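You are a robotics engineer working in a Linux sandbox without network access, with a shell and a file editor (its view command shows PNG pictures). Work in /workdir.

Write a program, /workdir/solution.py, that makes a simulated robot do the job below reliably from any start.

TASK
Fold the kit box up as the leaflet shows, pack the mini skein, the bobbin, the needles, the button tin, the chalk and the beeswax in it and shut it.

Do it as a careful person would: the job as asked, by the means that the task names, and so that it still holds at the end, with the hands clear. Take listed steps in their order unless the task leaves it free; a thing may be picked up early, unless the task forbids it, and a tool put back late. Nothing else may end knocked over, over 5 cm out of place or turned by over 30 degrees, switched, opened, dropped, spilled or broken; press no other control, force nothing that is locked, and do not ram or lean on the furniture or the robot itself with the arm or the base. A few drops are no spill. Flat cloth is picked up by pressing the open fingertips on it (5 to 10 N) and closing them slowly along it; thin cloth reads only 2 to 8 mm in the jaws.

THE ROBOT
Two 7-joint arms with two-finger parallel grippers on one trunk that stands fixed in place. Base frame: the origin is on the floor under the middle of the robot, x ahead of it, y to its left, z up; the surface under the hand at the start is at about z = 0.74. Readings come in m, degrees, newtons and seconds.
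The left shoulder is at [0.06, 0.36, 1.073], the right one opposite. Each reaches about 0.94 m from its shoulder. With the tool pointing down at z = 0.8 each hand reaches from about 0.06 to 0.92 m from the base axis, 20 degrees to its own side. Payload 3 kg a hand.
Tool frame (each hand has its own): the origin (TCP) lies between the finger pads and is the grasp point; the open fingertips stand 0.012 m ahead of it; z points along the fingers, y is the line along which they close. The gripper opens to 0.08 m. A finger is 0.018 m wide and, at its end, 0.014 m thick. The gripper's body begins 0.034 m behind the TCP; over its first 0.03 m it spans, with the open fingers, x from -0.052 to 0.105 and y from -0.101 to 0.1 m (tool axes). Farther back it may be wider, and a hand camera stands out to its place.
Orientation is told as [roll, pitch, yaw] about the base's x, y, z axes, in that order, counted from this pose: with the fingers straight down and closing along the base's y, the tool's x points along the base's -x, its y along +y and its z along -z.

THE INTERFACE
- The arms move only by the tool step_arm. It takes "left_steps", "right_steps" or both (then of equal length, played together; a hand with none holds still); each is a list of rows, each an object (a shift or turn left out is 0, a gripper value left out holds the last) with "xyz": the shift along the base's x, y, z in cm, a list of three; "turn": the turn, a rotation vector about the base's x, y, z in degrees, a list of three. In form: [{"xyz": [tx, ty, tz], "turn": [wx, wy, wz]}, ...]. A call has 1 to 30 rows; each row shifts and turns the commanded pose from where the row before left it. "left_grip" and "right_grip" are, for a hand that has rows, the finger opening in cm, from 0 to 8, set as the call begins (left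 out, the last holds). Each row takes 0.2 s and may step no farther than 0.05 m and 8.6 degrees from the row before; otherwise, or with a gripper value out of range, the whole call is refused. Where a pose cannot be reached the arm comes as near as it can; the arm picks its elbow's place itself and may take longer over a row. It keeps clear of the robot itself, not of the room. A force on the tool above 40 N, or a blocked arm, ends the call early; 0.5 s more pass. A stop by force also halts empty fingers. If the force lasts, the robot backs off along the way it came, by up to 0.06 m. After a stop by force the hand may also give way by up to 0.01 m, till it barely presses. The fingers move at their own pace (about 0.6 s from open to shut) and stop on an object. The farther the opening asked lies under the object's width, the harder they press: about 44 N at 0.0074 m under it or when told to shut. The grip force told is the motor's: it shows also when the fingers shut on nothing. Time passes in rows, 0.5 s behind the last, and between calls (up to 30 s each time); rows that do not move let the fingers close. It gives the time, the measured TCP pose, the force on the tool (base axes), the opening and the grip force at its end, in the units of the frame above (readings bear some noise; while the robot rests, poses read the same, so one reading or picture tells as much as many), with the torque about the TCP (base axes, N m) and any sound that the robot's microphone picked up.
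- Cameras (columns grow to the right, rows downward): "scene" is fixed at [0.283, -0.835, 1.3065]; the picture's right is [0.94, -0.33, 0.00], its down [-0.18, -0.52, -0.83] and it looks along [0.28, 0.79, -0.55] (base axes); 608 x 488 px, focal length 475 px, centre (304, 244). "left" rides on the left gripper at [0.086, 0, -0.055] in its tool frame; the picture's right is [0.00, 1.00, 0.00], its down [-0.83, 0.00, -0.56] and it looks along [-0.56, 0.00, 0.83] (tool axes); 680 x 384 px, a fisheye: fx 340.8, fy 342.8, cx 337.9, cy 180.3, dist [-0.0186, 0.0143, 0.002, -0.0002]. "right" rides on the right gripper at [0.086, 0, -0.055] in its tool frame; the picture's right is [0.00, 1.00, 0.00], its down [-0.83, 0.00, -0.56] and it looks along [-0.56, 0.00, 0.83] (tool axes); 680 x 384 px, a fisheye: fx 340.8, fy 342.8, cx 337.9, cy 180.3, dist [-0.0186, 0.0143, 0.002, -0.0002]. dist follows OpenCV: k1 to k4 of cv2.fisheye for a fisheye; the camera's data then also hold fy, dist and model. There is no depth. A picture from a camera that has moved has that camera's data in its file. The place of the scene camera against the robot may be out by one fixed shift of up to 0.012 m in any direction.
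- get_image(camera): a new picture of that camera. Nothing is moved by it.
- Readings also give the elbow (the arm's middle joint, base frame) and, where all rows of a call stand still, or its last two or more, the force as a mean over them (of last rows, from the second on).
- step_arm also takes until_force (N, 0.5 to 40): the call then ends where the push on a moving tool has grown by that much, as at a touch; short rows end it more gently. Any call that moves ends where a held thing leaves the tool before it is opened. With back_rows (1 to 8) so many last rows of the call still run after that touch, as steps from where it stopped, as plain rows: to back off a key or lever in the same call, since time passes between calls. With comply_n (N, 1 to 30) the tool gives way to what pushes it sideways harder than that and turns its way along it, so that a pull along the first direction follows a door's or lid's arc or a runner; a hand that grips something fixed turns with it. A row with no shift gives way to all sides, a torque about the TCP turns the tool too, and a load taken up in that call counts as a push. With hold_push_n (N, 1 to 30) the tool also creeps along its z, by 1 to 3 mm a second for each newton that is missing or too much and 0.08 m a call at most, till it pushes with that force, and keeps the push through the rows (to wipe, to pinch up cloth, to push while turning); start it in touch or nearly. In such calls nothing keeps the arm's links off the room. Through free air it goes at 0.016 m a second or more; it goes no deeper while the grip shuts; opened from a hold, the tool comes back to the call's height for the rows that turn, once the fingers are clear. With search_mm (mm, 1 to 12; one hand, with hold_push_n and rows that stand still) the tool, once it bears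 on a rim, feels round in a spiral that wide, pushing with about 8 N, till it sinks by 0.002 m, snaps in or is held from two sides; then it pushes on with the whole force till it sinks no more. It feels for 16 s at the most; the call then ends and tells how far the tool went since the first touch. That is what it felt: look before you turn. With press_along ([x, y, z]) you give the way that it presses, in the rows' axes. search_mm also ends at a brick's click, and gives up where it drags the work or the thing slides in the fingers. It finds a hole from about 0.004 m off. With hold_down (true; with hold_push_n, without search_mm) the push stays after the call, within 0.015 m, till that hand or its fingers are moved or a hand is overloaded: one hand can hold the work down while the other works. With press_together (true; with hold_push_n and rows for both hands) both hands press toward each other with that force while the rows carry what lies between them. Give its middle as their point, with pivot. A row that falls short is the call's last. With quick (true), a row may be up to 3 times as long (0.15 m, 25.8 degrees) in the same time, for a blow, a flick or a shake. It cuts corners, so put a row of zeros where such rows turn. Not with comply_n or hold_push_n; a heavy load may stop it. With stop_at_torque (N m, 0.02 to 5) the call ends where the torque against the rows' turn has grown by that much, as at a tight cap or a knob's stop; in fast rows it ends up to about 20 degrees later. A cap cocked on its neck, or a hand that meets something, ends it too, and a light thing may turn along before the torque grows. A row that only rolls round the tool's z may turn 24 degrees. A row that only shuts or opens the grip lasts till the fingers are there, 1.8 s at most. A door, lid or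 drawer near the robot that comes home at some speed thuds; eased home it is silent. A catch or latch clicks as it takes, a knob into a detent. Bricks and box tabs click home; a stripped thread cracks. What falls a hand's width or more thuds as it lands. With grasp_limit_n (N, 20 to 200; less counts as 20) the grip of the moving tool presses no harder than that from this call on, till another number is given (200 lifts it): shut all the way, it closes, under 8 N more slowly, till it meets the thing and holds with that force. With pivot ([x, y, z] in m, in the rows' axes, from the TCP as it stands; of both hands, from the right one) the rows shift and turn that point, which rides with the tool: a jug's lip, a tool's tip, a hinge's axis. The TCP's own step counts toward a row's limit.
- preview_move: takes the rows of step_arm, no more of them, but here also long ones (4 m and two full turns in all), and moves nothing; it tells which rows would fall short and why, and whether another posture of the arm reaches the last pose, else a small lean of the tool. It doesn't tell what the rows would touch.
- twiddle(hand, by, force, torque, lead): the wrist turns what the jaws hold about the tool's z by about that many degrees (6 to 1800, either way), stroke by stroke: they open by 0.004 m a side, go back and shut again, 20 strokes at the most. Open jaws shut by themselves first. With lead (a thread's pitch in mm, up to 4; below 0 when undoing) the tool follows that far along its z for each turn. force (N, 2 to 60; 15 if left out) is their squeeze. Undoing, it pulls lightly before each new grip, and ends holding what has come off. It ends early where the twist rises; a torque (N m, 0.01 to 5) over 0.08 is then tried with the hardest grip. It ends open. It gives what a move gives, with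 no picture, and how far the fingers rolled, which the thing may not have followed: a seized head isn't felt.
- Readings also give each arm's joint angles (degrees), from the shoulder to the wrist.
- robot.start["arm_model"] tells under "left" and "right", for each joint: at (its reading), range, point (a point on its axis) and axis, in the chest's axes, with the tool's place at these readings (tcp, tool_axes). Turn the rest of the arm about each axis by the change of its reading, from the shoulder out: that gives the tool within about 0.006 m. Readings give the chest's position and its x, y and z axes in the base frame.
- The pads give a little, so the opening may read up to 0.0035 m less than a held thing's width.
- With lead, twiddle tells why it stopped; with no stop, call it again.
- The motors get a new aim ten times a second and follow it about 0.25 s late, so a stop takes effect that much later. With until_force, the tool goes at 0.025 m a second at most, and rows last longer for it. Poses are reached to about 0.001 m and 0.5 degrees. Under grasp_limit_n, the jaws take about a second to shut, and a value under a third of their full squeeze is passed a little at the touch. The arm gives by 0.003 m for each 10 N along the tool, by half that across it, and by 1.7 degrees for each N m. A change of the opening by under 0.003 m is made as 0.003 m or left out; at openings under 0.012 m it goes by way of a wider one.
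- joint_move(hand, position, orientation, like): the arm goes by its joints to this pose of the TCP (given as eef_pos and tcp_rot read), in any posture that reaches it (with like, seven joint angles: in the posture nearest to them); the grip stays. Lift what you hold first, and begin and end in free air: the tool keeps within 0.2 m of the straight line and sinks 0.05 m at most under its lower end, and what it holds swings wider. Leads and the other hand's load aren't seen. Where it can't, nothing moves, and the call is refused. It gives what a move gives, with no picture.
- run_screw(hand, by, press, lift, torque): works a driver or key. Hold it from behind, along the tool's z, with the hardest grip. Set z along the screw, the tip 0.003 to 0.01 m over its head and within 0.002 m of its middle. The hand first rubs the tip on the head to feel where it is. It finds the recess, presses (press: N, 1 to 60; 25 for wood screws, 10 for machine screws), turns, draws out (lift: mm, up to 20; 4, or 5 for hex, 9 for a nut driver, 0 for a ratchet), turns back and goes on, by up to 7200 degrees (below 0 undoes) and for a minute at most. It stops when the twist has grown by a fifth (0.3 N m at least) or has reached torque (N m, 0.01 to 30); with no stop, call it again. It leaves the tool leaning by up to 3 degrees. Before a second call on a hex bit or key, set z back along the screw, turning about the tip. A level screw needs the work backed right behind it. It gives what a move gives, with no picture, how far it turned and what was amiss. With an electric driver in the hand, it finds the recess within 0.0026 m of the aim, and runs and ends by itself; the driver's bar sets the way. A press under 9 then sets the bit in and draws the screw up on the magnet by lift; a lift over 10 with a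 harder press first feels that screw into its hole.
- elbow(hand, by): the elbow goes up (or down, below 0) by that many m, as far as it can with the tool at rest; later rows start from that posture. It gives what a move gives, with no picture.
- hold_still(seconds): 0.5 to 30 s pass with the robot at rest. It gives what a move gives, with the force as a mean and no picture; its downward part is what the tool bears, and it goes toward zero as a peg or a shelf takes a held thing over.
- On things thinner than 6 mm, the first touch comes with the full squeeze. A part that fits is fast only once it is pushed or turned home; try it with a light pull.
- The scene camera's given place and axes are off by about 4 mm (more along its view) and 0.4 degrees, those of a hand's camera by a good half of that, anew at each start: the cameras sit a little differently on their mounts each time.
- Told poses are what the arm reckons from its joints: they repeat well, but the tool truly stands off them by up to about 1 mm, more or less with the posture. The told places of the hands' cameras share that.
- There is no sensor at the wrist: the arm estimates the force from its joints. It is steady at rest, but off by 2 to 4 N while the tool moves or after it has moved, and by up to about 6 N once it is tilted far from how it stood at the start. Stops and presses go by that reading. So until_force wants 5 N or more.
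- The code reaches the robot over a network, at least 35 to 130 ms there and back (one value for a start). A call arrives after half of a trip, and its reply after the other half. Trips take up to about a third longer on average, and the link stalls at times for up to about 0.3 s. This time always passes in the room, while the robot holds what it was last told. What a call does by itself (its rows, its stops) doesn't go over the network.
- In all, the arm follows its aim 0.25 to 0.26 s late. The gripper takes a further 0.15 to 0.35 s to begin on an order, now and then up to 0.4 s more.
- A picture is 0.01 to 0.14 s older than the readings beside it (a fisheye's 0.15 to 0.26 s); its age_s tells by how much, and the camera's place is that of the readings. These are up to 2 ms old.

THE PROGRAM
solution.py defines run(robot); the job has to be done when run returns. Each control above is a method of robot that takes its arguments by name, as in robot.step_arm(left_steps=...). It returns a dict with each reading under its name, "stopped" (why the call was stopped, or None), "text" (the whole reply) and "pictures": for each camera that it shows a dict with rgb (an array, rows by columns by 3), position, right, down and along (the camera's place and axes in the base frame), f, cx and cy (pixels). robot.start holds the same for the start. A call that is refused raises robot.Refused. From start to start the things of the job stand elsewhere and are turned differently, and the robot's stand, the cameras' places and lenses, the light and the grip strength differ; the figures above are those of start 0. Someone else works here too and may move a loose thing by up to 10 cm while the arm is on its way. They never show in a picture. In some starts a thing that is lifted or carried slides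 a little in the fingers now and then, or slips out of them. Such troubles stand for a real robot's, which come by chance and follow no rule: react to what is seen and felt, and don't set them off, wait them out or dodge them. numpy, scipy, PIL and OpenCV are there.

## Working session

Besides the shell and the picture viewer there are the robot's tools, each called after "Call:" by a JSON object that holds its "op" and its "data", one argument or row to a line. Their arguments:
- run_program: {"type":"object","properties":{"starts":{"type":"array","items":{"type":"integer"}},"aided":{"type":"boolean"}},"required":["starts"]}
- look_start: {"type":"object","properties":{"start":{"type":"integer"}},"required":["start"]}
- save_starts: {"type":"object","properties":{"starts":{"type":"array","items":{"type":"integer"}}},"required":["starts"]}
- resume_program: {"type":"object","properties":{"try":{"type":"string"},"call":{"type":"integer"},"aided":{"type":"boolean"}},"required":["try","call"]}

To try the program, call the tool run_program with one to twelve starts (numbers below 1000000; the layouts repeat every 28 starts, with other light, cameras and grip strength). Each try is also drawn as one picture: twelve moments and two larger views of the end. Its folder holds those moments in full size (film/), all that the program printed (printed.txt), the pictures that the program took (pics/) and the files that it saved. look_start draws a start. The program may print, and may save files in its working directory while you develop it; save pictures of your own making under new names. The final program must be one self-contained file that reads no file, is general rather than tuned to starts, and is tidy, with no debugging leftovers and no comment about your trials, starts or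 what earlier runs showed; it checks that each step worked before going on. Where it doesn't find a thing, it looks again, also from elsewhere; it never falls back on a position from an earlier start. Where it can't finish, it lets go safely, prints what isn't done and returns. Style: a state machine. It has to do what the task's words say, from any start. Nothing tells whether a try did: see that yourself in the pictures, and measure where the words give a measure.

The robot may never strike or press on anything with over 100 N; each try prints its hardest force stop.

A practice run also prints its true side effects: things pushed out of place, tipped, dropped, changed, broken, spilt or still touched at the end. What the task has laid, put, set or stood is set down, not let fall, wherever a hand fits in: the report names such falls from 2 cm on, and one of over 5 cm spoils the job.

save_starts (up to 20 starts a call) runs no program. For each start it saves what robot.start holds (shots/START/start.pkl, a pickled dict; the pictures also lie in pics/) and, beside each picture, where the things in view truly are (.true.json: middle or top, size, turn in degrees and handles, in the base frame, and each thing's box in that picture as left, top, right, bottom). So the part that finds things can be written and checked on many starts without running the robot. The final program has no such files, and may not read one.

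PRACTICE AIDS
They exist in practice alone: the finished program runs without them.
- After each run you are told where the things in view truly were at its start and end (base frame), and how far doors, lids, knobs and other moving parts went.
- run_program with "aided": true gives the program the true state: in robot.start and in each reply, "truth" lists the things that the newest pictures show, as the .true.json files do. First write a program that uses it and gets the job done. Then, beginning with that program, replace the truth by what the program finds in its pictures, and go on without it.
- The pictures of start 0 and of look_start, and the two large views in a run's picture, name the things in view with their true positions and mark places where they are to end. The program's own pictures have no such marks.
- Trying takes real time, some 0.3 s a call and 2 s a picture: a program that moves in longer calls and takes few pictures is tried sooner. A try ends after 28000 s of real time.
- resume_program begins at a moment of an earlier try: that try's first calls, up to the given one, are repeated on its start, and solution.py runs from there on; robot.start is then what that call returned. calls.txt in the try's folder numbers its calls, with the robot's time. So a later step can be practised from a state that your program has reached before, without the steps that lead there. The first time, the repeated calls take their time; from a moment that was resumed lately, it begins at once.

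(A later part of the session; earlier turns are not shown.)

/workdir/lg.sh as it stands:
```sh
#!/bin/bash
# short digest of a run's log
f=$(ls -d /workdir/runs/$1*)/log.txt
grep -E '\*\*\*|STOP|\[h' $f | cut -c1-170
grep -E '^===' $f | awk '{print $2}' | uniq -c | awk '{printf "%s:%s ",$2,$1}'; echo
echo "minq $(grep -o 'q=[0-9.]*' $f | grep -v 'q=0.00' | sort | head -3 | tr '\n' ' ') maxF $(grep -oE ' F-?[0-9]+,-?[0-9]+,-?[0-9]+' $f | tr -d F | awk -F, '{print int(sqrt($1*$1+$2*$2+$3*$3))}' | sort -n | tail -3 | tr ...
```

Call:
{"op": "run_program", "data": {
  "starts": [72],
  "aided": true
}}

```text
start 72: the program ran to its end; ended at 786 s after 423 calls; force stops 0; side effects: none; picture: runs/090_start72/film.png
truly, at the start (base frame, m): kit box middle [0.701, -0.06, 0.741], turned -176.0 degrees; mini skein middle [0.614, 0.342, 0.75], turned -15.0 degrees; kit box inside top [0.701, -0.061, 0.743], turned -176.0 degrees; bobbin middle [0.695, 0.419, 0.75], turned -69.0 degrees; needles middle [0.535, 0.427, 0.748], turned -66.0 degrees; button tin middle [0.511, 0.162, 0.749], turned 176.0 degrees; chalk middle [0.663, 0.512, 0.748], turned 145.0 degrees; beeswax middle [0.519, 0.252, 0.748], turned 81.0 degrees; kit box front wall middle [0.691, 0.073, 0.741], turned to -0.0 degrees (shut 90.0, open 0.0); kit box right front ear middle [0.564, 0.063, 0.741], turned to -0.0 degrees (shut 90.0, open 0.0); kit box wall top middle [0.689, 0.103, 0.741], turned to -0.0 degrees (shut 90.0, open 0.0); kit box right side middle [0.573, -0.069, 0.741], turned to 0.0 degrees (shut 90.0, open 0.0); kit box inner wall middle [0.687, 0.132, 0.741], turned to 0.0 degrees (shut 90.0, open 0.0); kit box left front ear middle [0.819, 0.082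, 0.741], turned to -0.0 degrees (shut 90.0, open 0.0); kit box left side middle [0.829, -0.05, 0.741], turned to 0.0 degrees (shut 90.0, open 0.0); kit box back wall middle [0.711, -0.192, 0.741], turned to -0.0 degrees (shut 90.0, open 0.0)
truly, at the end (base frame, m): kit box middle [0.569, -0.024, 0.741], turned -179.0 degrees; mini skein middle [0.608, -0.085, 0.753], turned -5.0 degrees; kit box inside top [0.569, -0.025, 0.743], turned -179.0 degrees; bobbin middle [0.531, 0.037, 0.753], turned -80.0 degrees; needles middle [0.532, -0.078, 0.751], turned 1.0 degrees; button tin middle [0.532, -0.011, 0.752], turned 173.0 degrees; chalk middle [0.608, -0.019, 0.751], turned 0.0 degrees; beeswax middle [0.607, 0.034, 0.751], turned 61.0 degrees; kit box wall top middle [0.567, 0.08, 0.795], turned to 80.2 degrees (shut 90.0, open 0.0); kit box lid flap middle [0.573, -0.401, 0.758], turned to 47.8 degrees (shut 90.0, open 0.0); kit box front wall middle [0.567, 0.083, 0.768], turned to 89.6 degrees (shut 90.0, open 0.0); kit box inner wall middle [0.567, 0.076, 0.77], turned to 99.0 degrees (shut 90.0, open 0.0); kit box right lid wing middle [0.477, -0.29, 0.763], turned to 96.0 degrees (shut 90.0, open 0.0); kit box lid middle [0.572, -0.285, 0.742], turned to -1.9 degrees (shut 90.0, open 0.0); kit box left lid wing middle [0.667, -0.287, 0.763], turned to 95.8 degrees (shut 90.0, open 0.0); kit box left side middle [0.67, -0.022, 0.768], turned to 89.8 degrees (shut 90.0, open 0.0)
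truly, parts that move: kit box front wall turns from 90 (shut) to 0 (open) degrees: -0 at the start, -0 to 90.9 on the way, 89.6 at the end; kit box right front ear turns from 90 (shut) to 0 (open) degrees: -0 at the start, -26.9 to 158.9 on the way, 89.6 at the end; kit box wall top turns from 90 (shut) to 0 (open) degrees: -0 at the start, -0 to 97.5 on the way, 80.2 at the end; kit box right side turns from 90 (shut) to 0 (open) degrees: 0 at the start, 0 to 147.3 on the way, 89.9 at the end; kit box inner wall turns from 90 (shut) to 0 (open) degrees: 0 at the start, 0 to 109.1 on the way, 99 at the end; kit box left front ear turns from 90 (shut) to 0 (open) degrees: -0 at the start, -27.8 to 160.8 on the way, 89.6 at the end; kit box left side turns from 90 (shut) to 0 (open) degrees: 0 at the start, 0 to 147.9 on the way, 89.8 at the end; kit box back wall turns from 90 (shut) to 0 (open) degrees: -0 at the start, -0.7 to 2.4 on the way, 1.5 at the end
Setback while trying to fold the lid's wings: the left hand fell short
Setback while trying to shut the lid: the flap is not in the jaws
Setback while trying to shut the lid: the flap is not in the jaws
Setback while trying to shut the lid: the flap is not in the jaws
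Setback while trying to shut the lid: the flap is not in the jaws
stopped
END  | -0,23 y0 FW=90 RFE=90 WT=80 RS=90 IW=99 LFE=90 LS=90 BW=2 RBE=92 FL=48 LID=-2 LW=96 RW=96 LBE=91
```

```bash
cd /workdir; ./lg.sh 090; f=runs/090_start72/log.txt; grep -E 'roll_front|latch_fron' $f | cut -c1-120; grep -B6 -A12 'fell short' $f | cut -c1-220 | grep -v 'go_home'; grep -E '== track' $f | tail -22 | cut -c1-75;  grep -E '== track' $f | tail -6 | cut -c75-
```

```text
286s #141 latch_fron L 56,103,11 F-6,3,20 w9.2g14 s-11 [heard: click, click] | -0,-0 y0 WT=80 IW=100 BW=-1
*** Setback while trying to fold the lid's wings: the left hand fell short
*** Setback while trying to shut the lid: the flap is not in the jaws
*** Setback while trying to shut the lid: the flap is not in the jaws
*** Setback while trying to shut the lid: the flap is not in the jaws
*** Setback while trying to shut the lid: the flap is not in the jaws
*** stopped
*** END  | -0,23 y0 FW=90 RFE=90 WT=80 RS=90 IW=99 LFE=90 LS=90 BW=2 RBE=92 FL=48 LID=-2 LW=96 RW=96 LBE=91
survey:1 place_blank:3 fold_sides:3 fold_front_ears:2 fold_front:2 fold_back_ears:2 fold_lid:2 fold_wings:4 pack:8 shut:5 
minq q=0.87 q=0.93 q=0.94  maxF 25 25 25  latch calls 4
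276s #137 roll_front L 55,98,15 F1,-3,4 w40.3g1 s-11 | -1,1 y0 FW=90 RFE=91 WT=97 IW=54 LFE=90
278s #138 roll_front L 55,101,14 F1,-4,2 w14.7g28 s-11 | -0,1 y0 RFE=90 WT=73 IW=99
281s #139 latch_fron L 55,103,15 F-1,-0,5 w9.0g28 s-11 | -0,-0 y0 WT=71 IW=109
284s #140 latch_fron L 54,103,14 F0,0,-0 w14.0g0 s-11 | -1,-0 y0 WT=70
286s #141 latch_fron L 56,103,11 F-6,3,20 w9.2g14 s-11 [heard: click, click] | -0,-0 y0 WT=80 IW=100 BW=-1
288s #142 latch_fron L 55,103,12 F0,1,-0 w9.2g15 s-11 | -1,-0 y0 BW=0
417s #213 close_in L -109,-259,7 F0,1,1 s12 R 158,-260,8 F-0,0,0 s-44 | -1,1 y-0 
418s #214 close_in L -109,-259,3 F2,-1,0 s12 R 158,-260,4 F-0,-1,-0 s-44 | -1,1 y-0 t1 
420s #215 close_in L -102,-260,3 F-6,-0,2 s12 R 151,-260,4 F5,-1,-0 s-44 | -1,2 y-0 BW=1 LID=-1 LW=0
422s #216 squeeze L -102,-261,3 F-21,3,5 s13 R 148,-262,4 F22,-2,-1 s-43 | -2,0 y-0 t1 LID=0 RW=1
423s #217 squeeze L -102,-262,3 F-23,3,5 s13 R 148,-262,4 F24,-2,-1 s-43 | -2,0 y-0 t1 
428s #218 lift_edge L -94,-264,22 F-19,3,6 s21 [left hand out of reach, approached as far as the arm can: row 18 (row 18: the arm would meet the other arm; short by 0.003 m and 0.0 degrees)] | -1,-1 y-0 t1 RW=40
*** Setback while trying to fold the lid's wings: the left hand fell short
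430s #219 back_off L -123,-260,138 F2,-2,-3 s19 R 188,-262,140 F-0,-1,-2 s-44 | 3,-9 y1 BW=2 LID=-2 LW=1 RW=22
432s #220 back_off L -130,-60,158 F-1,-2,-1 s4 R 140,-464,160 F0,-0,1 s-42 | 3,-9 y1 
435s #221 travel L 0,201,200 F-1,-1,-2 s1 | 3,-9 y1 
437s #222 travel R 0,-340,200 F1,1,-1 s-0 | 3,-9 y1 
=== fold_wings #223
   == track 0.3s #226 (0.575,-0.017,0.7) q=1.00 err 0.6,-1.0,-0.3 RS=91/90 LS=90/90 RFE=92/90 LFE=92/90 RBE=92/93 LBE=91/91 FW=86/90 WT=80/80 IW=98/99 BW=1/2 LID=0/-2 RW=18/22 LW=2/1 FL=48/48
443s #227 travel R 140,-460,161 F-1,-1,-0 s-42 | -1,1 y0 
445s #228 close_in L -140,-60,160 F-1,-1,-0 s3 R 140,-460,161 F0,0,-0 s-42 | -1,1 y0 
448s #229 close_in L -158,-261,6 F-0,-2,-1 s2 R 158,-260,8 F-0,1,-2 s-44 | -1,1 y0 
450s #230 close_in L -158,-260,6 F-0,-2,-1 s2 R 158,-260,4 F0,-0,-1 s-44 | -1,1 y0 
   == track 0.2s #119 (0.569,-0.090,0.2) q=0.96 err 1.1,-0.3,0.2 RS=89/88 L
   == track 0.2s #151 (0.570,-0.006,0.0) q=0.99 err 0.7,-1.3,0.0 RS=90/88 L
   == track 0.2s #154 (0.569,-0.006,0.0) q=0.99 err 0.5,-1.2,0.0 RS=90/88 L
   == track 0.2s #183 (0.571,-0.007,0.2) q=1.00 err 1.6,-0.9,0.2 RS=91/90 L
   == track 0.2s #186 (0.571,-0.007,0.2) q=0.99 err 1.6,-1.1,0.2 RS=91/90 L
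   == track 0.2s #207 (0.571,-0.007,0.1) q=1.00 err 1.5,-1.1,0.1 RS=91/90 L
   == track 0.2s #210 (0.571,-0.007,0.1) q=1.00 err 1.4,-1.2,0.1 RS=91/90 L
   == track 0.3s #226 (0.575,-0.017,0.7) q=1.00 err 0.6,-1.0,-0.3 RS=91/90 
   == track 0.2s #243 (0.576,-0.016,0.3) q=1.00 err 1.2,-1.2,0.3 RS=91/90 L
   == track 0.2s #263 (0.577,-0.016,0.4) q=1.00 err 1.1,-1.5,0.4 RS=91/90 L
   == track 0.2s #272 (0.569,-0.113,-0.0) q=1.00 err 1.0,-1.5,-0.0 RS=91/90
   == track 0.1s #283 (0.570,-0.113,-0.2) q=1.00 err 1.5,-0.7,-0.2 RS=91/90
   == track 0.1s #298 (0.570,-0.113,-0.2) q=1.00 err 1.6,-0.7,-0.2 RS=91/90
   == track 0.1s #313 (0.570,-0.113,-0.2) q=1.00 err 1.6,-0.7,-0.2 RS=91/90
   == track 0.1s #328 (0.570,-0.112,-0.2) q=1.00 err 1.5,-0.5,-0.2 RS=91/90
   == track 0.1s #351 (0.570,-0.112,-0.2) q=1.00 err 1.7,-0.5,-0.2 RS=91/90
   == track 0.1s #366 (0.570,-0.113,-0.2) q=1.00 err 1.7,-0.7,-0.2 RS=91/90
   == track 0.2s #374 (0.569,-0.113,-0.1) q=1.00 err 1.1,-1.2,-0.1 RS=91/90
   == track 0.3s #382 (0.569,-0.113,-0.1) q=1.00 err 1.0,-1.5,-0.1 RS=91/90
   == track 0.3s #393 (0.570,-0.090,-0.1) q=1.00 err 0.9,-1.7,-0.1 RS=91/90
   == track 0.3s #404 (0.570,-0.069,0.2) q=1.00 err 0.8,-1.6,0.2 RS=91/90 L
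   == track 0.3s #415 (0.570,-0.047,0.5) q=1.00 err 1.5,-1.6,-0.5 RS=91/90 
0 LS=90/90 RFE=92/90 LFE=92/90 RBE=89/92 LBE=88/91 FW=84/90 WT=79/80 IW=98/99 BW=0/1 LID=0/-2 RW=97/96 LW=96/96 FL=47/47
0 LS=90/90 RFE=92/90 LFE=92/90 RBE=89/92 LBE=87/91 FW=86/90 WT=79/80 IW=98/99 BW=0/1 LID=0/-2 RW=96/96 LW=96/96 FL=48/47
0 LS=90/90 RFE=92/90 LFE=92/90 RBE=89/92 LBE=86/91 FW=85/90 WT=79/80 IW=98/99 BW=2/1 LID=-2/-2 RW=97/96 LW=96/96 FL=49/47
0 LS=90/90 RFE=92/90 LFE=92/90 RBE=89/92 LBE=86/91 FW=86/90 WT=79/80 IW=98/99 BW=3/2 LID=-3/-2 RW=97/96 LW=96/96 FL=49/48
LS=90/90 RFE=92/90 LFE=92/90 RBE=89/92 LBE=85/91 FW=86/90 WT=78/80 IW=98/99 BW=2/1 LID=-3/-2 RW=97/96 LW=96/96 FL=49/48
 LS=90/90 RFE=92/90 LFE=92/90 RBE=88/92 LBE=85/91 FW=86/90 WT=78/80 IW=98/99 BW=3/2 LID=-3/-2 RW=97/96 LW=96/96 FL=49/48
```

```bash
cd /workdir && ls && wc -l src/*.py
```

```text
__pycache__
e.py
geo.py
kin.py
lg.sh
lib.py
mk.sh
mont.py
packonly.py
pics
res.py
runs
shots
solution.py
src
src_083
src_085
start0
steps.py
v
  299 src/a_base.py
  245 src/b_vision.py
  116 src/b_vision2.py
  396 src/c_fold.py
  105 src/c_pack.py
   73 src/c_plan.py
   77 src/c_shut.py
  354 src/d_job.py
  105 src/dev.py
 1770 total
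```

```bash
cd /workdir && cat src/c_shut.py && cat src/d_job.py
```

```text
# ---------------------------------------------------------------------------------- shutting

def front_finger(v, z, lean):
    """The left hand's shut fingers before the front wall."""
    return at(0, v, z, across(LEFT, lean))


def lid_finger(wall, lid, reach, lean=35):
    """The right hand's shut fingers on the lid's outer face, or under its end while it is low."""
    total = wall + lid
    if total + lean < 90:
        place = lid_point(wall, lid, LID, 0.002) - 0.011 * heading(lean) - 0.02 * heading(90 + lean)
    else:
        place = lid_point(wall, lid, reach, 0.002 + FINGER * abs(sind(total + lean)))
    return at(0, *place, across(RIGHT, lean))


def push_lid(lid):
    """Close to the lid's crease, so that the back wall stays up."""
    return lid_finger(np.interp(lid, [60, 76], [91, 90]), lid, 0.055, np.interp(lid, [10, 50], [35, 10]))


def stand_lid(arms):
    """Holds the lid up by its flap until the crease keeps it high enough for a hand to get under."""
    def grip(wall):
        return flap_grip(wall, max(0, wall - 45))

    arms.move({RIGHT: [shifted(grip(0), dv=-0.01, dz=0.09), shifted(grip(0), dv=-0.01)],
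               LEFT: [shifted(home(arms, LEFT), dv=0.08)]})
    arms.move({RIGHT: [grip(0)] * 7}, {RIGHT: 0})
    if not 0.001 < arms.opening(RIGHT) < 0.006:
        raise Setback("the flap is not in the jaws")
    arms.move({RIGHT: [grip(wall) for wall in (*range(5, 95, 5), 90, 90)]}, step=0.025)
    arms.wait(10)
    arms.move({RIGHT: [grip(wall) for wall in range(85, 35, -5)]}, step=0.025)
    arms.move({RIGHT: [grip(40)] * 3 + [shifted(grip(40), dz=0.065), home(arms, RIGHT)]}, {RIGHT: 0.05})


def tip_lid_over(arms, slope):
    """The right hand gets under the lid, stands it up, slides down its back and pushes it over,
    while the left one bars the tray's way."""
    arms.move({LEFT: [front_finger(*place) for place in ((0.17, 0.09, 20), (0.125, 0.04, 25), (0.117, 0.04, 25))]},
              {LEFT: 0})
    if slope < 90:
        under = lid_finger(slope - 4, 0, LID)
        arms.move({RIGHT: [shifted(under, dv=-0.08, dz=0.17), shifted(under, dv=-0.07), under]}, {RIGHT: 0})
        arms.move({RIGHT: [lid_finger(wall, 3, LID - 0.02) for wall in np.linspace(slope, 85, 7)]
                   + [lid_finger(88, 3, reach) for reach in (0.16, 0.1, 0.055, 0.055)]}, step=0.02)
    arms.move({RIGHT: [push_lid(lid) for lid in np.arange(max(6, slope - 100), 58, 2)]}, {RIGHT: 0}, step=0.007)
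    arms.move({LEFT: [front_finger(*place) for place in ((0.14, 0.045, 22), (0.16, 0.06, 15), (0.165, 0.08, 15))],
               RIGHT: [push_lid(lid) for lid in (57, 60, 66)]})


def tuck_flap(arms):
    """The left fingers' corner rubs up the flap's face and bends it in behind the front wall.
    That keeps the lid against the right hand, whose friction holds the tray in place."""
    def tuck(lid, flap, reach, gap=0.0):
        way = 90 - lid - flap
        corner = lid_point(90, lid) + reach * heading(way) + (HALF_CARD + gap) * heading(way + 90)
        v, z = corner + FINGER * heading(-20)
        return front_finger(v, max(z, 0.066), 20)

    arms.move({LEFT: [front_finger(0.165, 0.125, 20)] * 2 + [tuck(70, 48, 0.037, 0.02)],
               RIGHT: [push_lid(lid) for lid in (66, 72)]}, dict.fromkeys(HANDS, 0))
    arms.move({LEFT: [tuck(70, flap, np.interp(flap, [45, 90], [0.037, 0.022])) for flap in range(45, 115, 5)]}, step=0.005)
    lids = [*range(73, 85), 84, 84]
    arms.move({LEFT: [tuck(lid - 2, 190 - lid, 0.02) for lid in lids], RIGHT: [push_lid(lid) for lid in lids]})
    arms.move({LEFT: [front_finger(0.14, 0.075, 20), front_finger(0.16, 0.12, 10), home(arms, LEFT)]})


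def press_lid_home(arms):
    arms.move({RIGHT: [push_lid(lid) for lid in range(85, 94)]})
    arms.wait(10)
    arms.move({RIGHT: [shifted(push_lid(93), dz=0.015)]}, step=0.004)
    arms.move({RIGHT: [shifted(push_lid(93), dv=-0.03, dz=0.08), home(arms, RIGHT)]})


# ----------------------------------------------------------------------------------- looking

SUPPORT = 0.7        # the share of the box's border that has to be where it is expected
IN_SHAPE, HALF_HIDDEN = 0.003, 0.009   # misfits of a thing in full view and of one in the box
LOOKOUTS = (0.32, 0.5, 0.4)


class Eyes:
    """Keeps track of the box, the things and the table with the two hand cameras."""

    def __init__(self, arms):
        self.arms = arms
        self.mounts = dict.fromkeys(HANDS, np.zeros(6))
        self.table_colours = dict.fromkeys(HANDS)
        self.box = Box(Frame(), {})
        self.things = {}
        self.table = None
        self.lookouts = 0

    def develop(self, hand, shot):
        picture = Picture(hand, shot, self.mounts[hand], self.table_colours[hand])
        self.table_colours[hand] = picture.table
        return picture

    def picture(self, hand):
        return self.develop(hand, self.arms.call("get_image", camera=hand)["pictures"][hand])

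    def overlook(self, hands=HANDS):
        """Pictures of the table from high up, each time from another place."""
        x = LOOKOUTS[self.lookouts % len(LOOKOUTS)]
        self.lookouts += 1
        for hand in hands:
            pose = at(x, {LEFT: 0.3, RIGHT: -0.15}[hand], TABLE_Z + 0.33, tool())
            fly(self.arms, hand, self.arms.frame.pose_from_base(pose))
        self.arms.move({hand: [self.arms.aimed(hand)] * 2 for hand in hands}, dict.fromkeys(hands, 0.08))
        return [self.picture(hand) for hand in hands]

    def in_tray(self, thing):
        return np.all(np.abs(self.box.frame.from_base([*thing.place, 0])[:2]) < HALF_U)

    def note_things(self, pictures):
        """Takes each thing's nearest sighting on the table."""
        edge = self.table.edge if self.table else 0.2
        sightings = [thing for picture in pictures for thing in spot_things(picture)
                     if thing.misfit < IN_SHAPE and thing.distance < 0.8
                     and thing.place[0] > edge and -0.6 < thing.place[1] < 0.65]
        found = {thing.name: thing for thing in sorted(sightings, key=lambda thing: -thing.distance)}
        self.things.update(found)
        return found

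    def search_things(self):
        pictures = self.overlook([LEFT])
        go_home(self.arms, [LEFT])
        return self.note_things(pictures + [self.picture(LEFT)])

    def survey(self):
        """Finds the flat blank, the cameras' true places on the hands, the things and the table."""
        pictures = self.overlook() + [self.develop(hand, self.arms.robot.start["pictures"][hand]) for hand in HANDS]
        self.box = search_table(self.box, pictures)
        self.arms.frame = self.box.frame
        go_home(self.arms)
        pictures += [self.picture(hand) for hand in HANDS]
        mounts = dict(self.mounts)
        self.box, support = fit_box(self.box, pictures, [], mounts)
        if support < SUPPORT:
            raise Setback("the flat box is not in sight")
        self.mounts = mounts
        self.note_things(pictures)
        self.table = Table(pictures, self.box, self.things.values())
        self.arms.turning_y = self.table.end - 0.15

    def refit(self, box, pictures, doubtful):
        for name in doubtful:
            box = search_angle(box, name, pictures)
        return fit_box(box, pictures, [name for name, angle in box.angles.items() if angle or name in doubtful])

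    def track_box(self, pictures, doubtful=()):
        """Updates the box from these pictures; tells whether it is about where it was."""
        box, support = self.refit(self.box, pictures, doubtful)
        if support < SUPPORT:
            box, support = self.refit(search_table(self.box, pictures), pictures, doubtful)
        if support < SUPPORT:
            box, support = self.refit(box, pictures, list(PANELS)[1:])
        if support < SUPPORT:
            raise Setback("the box is not in sight")
        stayed = box.frame.is_near(self.box.frame, 0.03, 6)
        self.box, self.arms.frame = box, box.frame
        return stayed

    def find_box(self, *doubtful):
        """Looks at the box from both ends and measures the creases in doubt."""
        self.box = Box(self.arms.frame, self.box.angles)
        for _ in range(3):
            go_home(self.arms)
            try:
                if self.track_box([self.picture(hand) for hand in HANDS], doubtful):
                    return self.box.angles
            except Setback:
                self.track_box(self.overlook(), doubtful)
        raise Setback("the box does not keep its place")

    def expect(self, angles):
        self.box = self.box.folded(angles)


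# ----------------------------------------------------------------------------------- the job

UPRIGHT = 84
LEAST_ROOM = 0.004
ROLLED = {"front wall": 90, "wall top": 82, "inner wall": 98}
SPRUNG = {"back wall": 80, "lid": 55, "flap": 45}
SHUT = {"back wall": 88, "lid": 92, "flap": 88}


class Job:
    """A state machine. A state looks whether its step is done and then names the next state;
    else it does some of that step and stays. A setback also keeps it in its state."""

    def __init__(self, robot):
        self.arms = Arms(robot)
        self.eyes = Eyes(self.arms)
        self.packed = set()
        self.latched = False
        self.states = {  # what is left to do in each, and how often it may be entered
            self.survey: ("find the box and the things", 4),
            self.place_blank: ("lay the flat box where the hands can work on it", 14),
            self.fold_sides: ("fold the side walls up", 8),
            self.fold_front_ears: ("fold the front ears in", 5),
            self.fold_front: ("fold the front wall and lock its tabs", 6),
            self.fold_back_ears: ("fold the back ears in", 5),
            self.fold_lid: ("fold the back wall and the lid's flap", 5),
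            self.fold_wings: ("fold the lid's wings", 8),
            self.pack: ("pack the things", 24),
            self.shut: ("shut the lid", 8),
        }

    def run(self, state):
        entries = dict.fromkeys(self.states, 0)
        while state and entries[state] < self.states[state][1]:
            entries[state] += 1
            try:
                state = state()
            except Setback as setback:
                print(f"Setback while trying to {self.states[state][0]}: {setback}")
                self.recover()
        if state:
            order = list(self.states)
            print("Not done:", "; ".join(self.states[each][0] for each in order[order.index(state):]))
        else:
            print("The box is folded, packed and shut.")

    def recover(self):
        for _ in range(3):
            try:
                return back_off(self.arms)
            except Setback as setback:
                print(f"Setback while backing off: {setback}")

    def place_for(self, room):
        loose = [thing for thing in self.eyes.things.values() if thing.name not in self.packed]
        return work_place(self.eyes.table, loose, room)

    def survey(self):
        if not self.eyes.table:
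            self.eyes.survey()
        else:
            self.eyes.search_things()
        return self.place_blank if len(self.eyes.things) == len(KINDS) or self.eyes.lookouts > 2 else self.survey

    def place_blank(self):
        self.eyes.find_box()
        goal = self.place_for(SIDES_ROOM)
        if self.arms.frame.is_near(goal, 0.01, 3):
            return self.fold_sides
        drag_blank(self.arms, goal)
        return self.place_blank

    def fold_sides(self):
        names = {side: panel_name(side, "wall") for side in (NEAR, FAR)}
        angles = self.eyes.find_box(*names.values())
        if angles[names[NEAR]] < 15 and not self.arms.frame.is_near(self.place_for(SIDES_ROOM), 0.025, 6):
            return self.place_blank
        for side, name in names.items():
            if angles[name] < UPRIGHT:
                SideFold(self.arms, side, HALF_U, WALL, 0, angles[names[-side]] < 45).run(angles[name], 147, 15)
                self.eyes.expect({name: 87})
                return self.fold_sides
        return self.fold_front_ears

    def ears_out(self, end):
        names = {side: panel_name(side, "ear", end) for side in (FAR, NEAR)}
        angles = self.eyes.find_box(*names.values())
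        return [side for side, name in names.items() if angles[name] < 60]

    def fold_front_ears(self):
        sides = self.ears_out(FRONT)
        for side in sides:
            fold_ear(self.arms, side, FRONT)
            self.eyes.expect({panel_name(side, "ear", FRONT): 92})
            slide_tray(self.arms, self.place_for(EAR_ROOM), HANDS)
            leave_wall(self.arms, RIGHT)
        return self.fold_front_ears if sides else self.fold_front

    def fold_front(self):
        angles = self.eyes.find_box(*ROLLED)
        if self.latched and angles["front wall"] > 80 and angles["inner wall"] > 80:
            return self.fold_back_ears
        self.latched = False
        take_wall(self.arms, RIGHT, FAR, BACK)
        slide_tray(self.arms, self.place_for(FRONT_ROOM), [RIGHT])
        self.arms.travel(LEFT, before_front(), 0)
        self.arms.set_grip(LEFT, 2 * HALF_OPEN, rows=1)
        if angles["front wall"] < 30:
            raise_front(self.arms)
            self.eyes.expect({"front wall": 44})
        if angles["wall top"] + angles["inner wall"] < 35:
            bend_wall_top(self.arms)
        else:
            right_rolled_front(self.arms)
        self.eyes.expect({"front wall": 50, "wall top": 45, "inner wall": 40})
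        roll_front(self.arms)
        latch_front(self.arms)
        self.latched = True
        self.eyes.expect(ROLLED)
        leave_wall(self.arms, RIGHT)
        slide_tray(self.arms, self.place_for(BACK_ROOM), [LEFT])
        leave_front(self.arms)
        return self.fold_front

    def fold_back_ears(self):
        sides = self.ears_out(BACK)
        for side in sides:
            fold_ear(self.arms, side, BACK)
            self.eyes.expect({panel_name(side, "ear", BACK): 92})
            slide_tray(self.arms, self.place_for(BACK_ROOM), HANDS)
            leave_wall(self.arms, LEFT)
        return self.fold_back_ears if sides else self.fold_lid

    def fold_lid(self):
        if self.eyes.find_box("back wall", "flap")["flap"] > 30:
            return self.fold_wings
        take_wall(self.arms, LEFT, FAR, FRONT)
        slide_tray(self.arms, self.place_for(BACK_ROOM), [LEFT])
        raise_lid(self.arms)
        self.eyes.expect({"back wall": 1, "flap": 48})
        return self.fold_lid

    def fold_wings(self):
        names = {side: panel_name(side, "wing") for side in (NEAR, FAR)}
        angles = self.eyes.find_box(*names.values())
        for side, name in names.items():
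            if angles[name] < 89:
                SideFold(self.arms, side, LID_U, WING, WING_V, angles[names[-side]] < 45).run(angles[name], 162, 6)
                self.eyes.expect({name: 95})
                return self.fold_wings
        take_front(self.arms)
        slide_tray(self.arms, self.place_for(PACKING_ROOM), [LEFT])
        leave_front(self.arms)
        self.eyes.find_box()
        return self.pack

    def pack(self):
        waiting = [name for name in KINDS if name not in self.packed]
        if waiting and waiting[0] in self.eyes.things:
            self.fetch(waiting[0])
            return self.pack
        self.take_stock()
        return self.shut if len(self.packed) == len(KINDS) else self.pack

    def plan(self, thing):
        others = [other for other in self.eyes.things.values() if other.name != thing.name]
        return plan_grasp(self.arms, thing, others, self.eyes.table)

    def free_yaw(self, thing):
        """The yaw that turns the hand's camera away from the room's wall or else the leaflet."""
        return 90 if thing.place[1] > self.arms.turning_y else 0

    def hover_over(self, name):
        """Takes the left hand over a thing until a close look finds it under the open jaws."""
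        for _ in range(4):
            known = self.eyes.things.pop(name)
            grasp = self.plan(known)
            fly_over(self.arms, grasp.place, grasp.yaw if grasp.hand_room > LEAST_ROOM else self.free_yaw(known))
            thing = self.eyes.note_things([self.eyes.picture(LEFT)]).get(name)
            if not thing or np.linalg.norm(thing.place - known.place) < 0.02:
                return thing
        raise Setback(f"the {name} does not keep its place")

    def fetch(self, name):
        arms, eyes = self.arms, self.eyes
        fell_in = eyes.in_tray(eyes.things[name])
        thing = self.hover_over(name)
        if not thing and not fell_in:
            raise Setback(f"the {name} is not where it was")
        grasp = thing and self.plan(thing)
        if not thing or eyes.in_tray(thing) and grasp.finger_room < 0:
            self.packed.add(name)
        elif grasp.hand_room < LEAST_ROOM:
            yaw = self.free_yaw(thing)
            pull_in(arms, thing, yaw, eyes.table.end + WALL_GAP - thing.place[1] - 0.045 if yaw else 1)
            eyes.things[name] = thing._replace(place=thing.place - PULL * heading(yaw))
        else:
            self.put_in(thing, grasp)

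    def put_in(self, thing, grasp):
        arms, eyes, kind = self.arms, self.eyes, KINDS[thing.name]
        pick(arms, grasp, kind.width)
        try:
            carry(arms, grasp, kind.slot[0])
            eyes.track_box([eyes.picture(RIGHT)])
            put(arms, kind.slot)
            self.packed.add(thing.name)
        except Setback:
            if holds_thing(arms):
                put_back(arms)
            raise
        finally:
            eyes.things[thing.name] = thing._replace(place=arms.tcp(LEFT)[0][:2], yaw=arms.frame.yaw + PUT_YAW)

    def take_stock(self):
        """Looks into the box, and over the table unless every thing shows where it was put."""
        arms, eyes = self.arms, self.eyes
        eyes.find_box()
        arms.move({RIGHT: [at(0, -0.1, 0.2, across(RIGHT))] * 3})
        seen = {thing.name for hand in HANDS for thing in spot_things(eyes.picture(hand))
                if thing.misfit < HALF_HIDDEN and eyes.in_tray(thing)}
        go_home(arms, [RIGHT])
        if len(seen & self.packed) < len(KINDS):
            outside = {name for name, thing in eyes.search_things().items() if not eyes.in_tray(thing)}
            self.packed = (self.packed | seen) - outside

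    def shut(self):
        angles = self.eyes.find_box(*SHUT)
        slope = angles["back wall"] + angles["lid"]
        if slope > 170 and angles["flap"] > 70:
            return None
        if slope < 15:
            stand_lid(self.arms)
            self.eyes.expect({"back wall": 28})
            return self.shut
        if slope < 148:
            tip_lid_over(self.arms, slope)
        self.eyes.expect(SPRUNG)
        tuck_flap(self.arms)
        self.eyes.expect(SHUT)
        press_lid_home(self.arms)
        return self.shut


def run(robot):
    job = Job(robot)
    job.run(job.survey)
```

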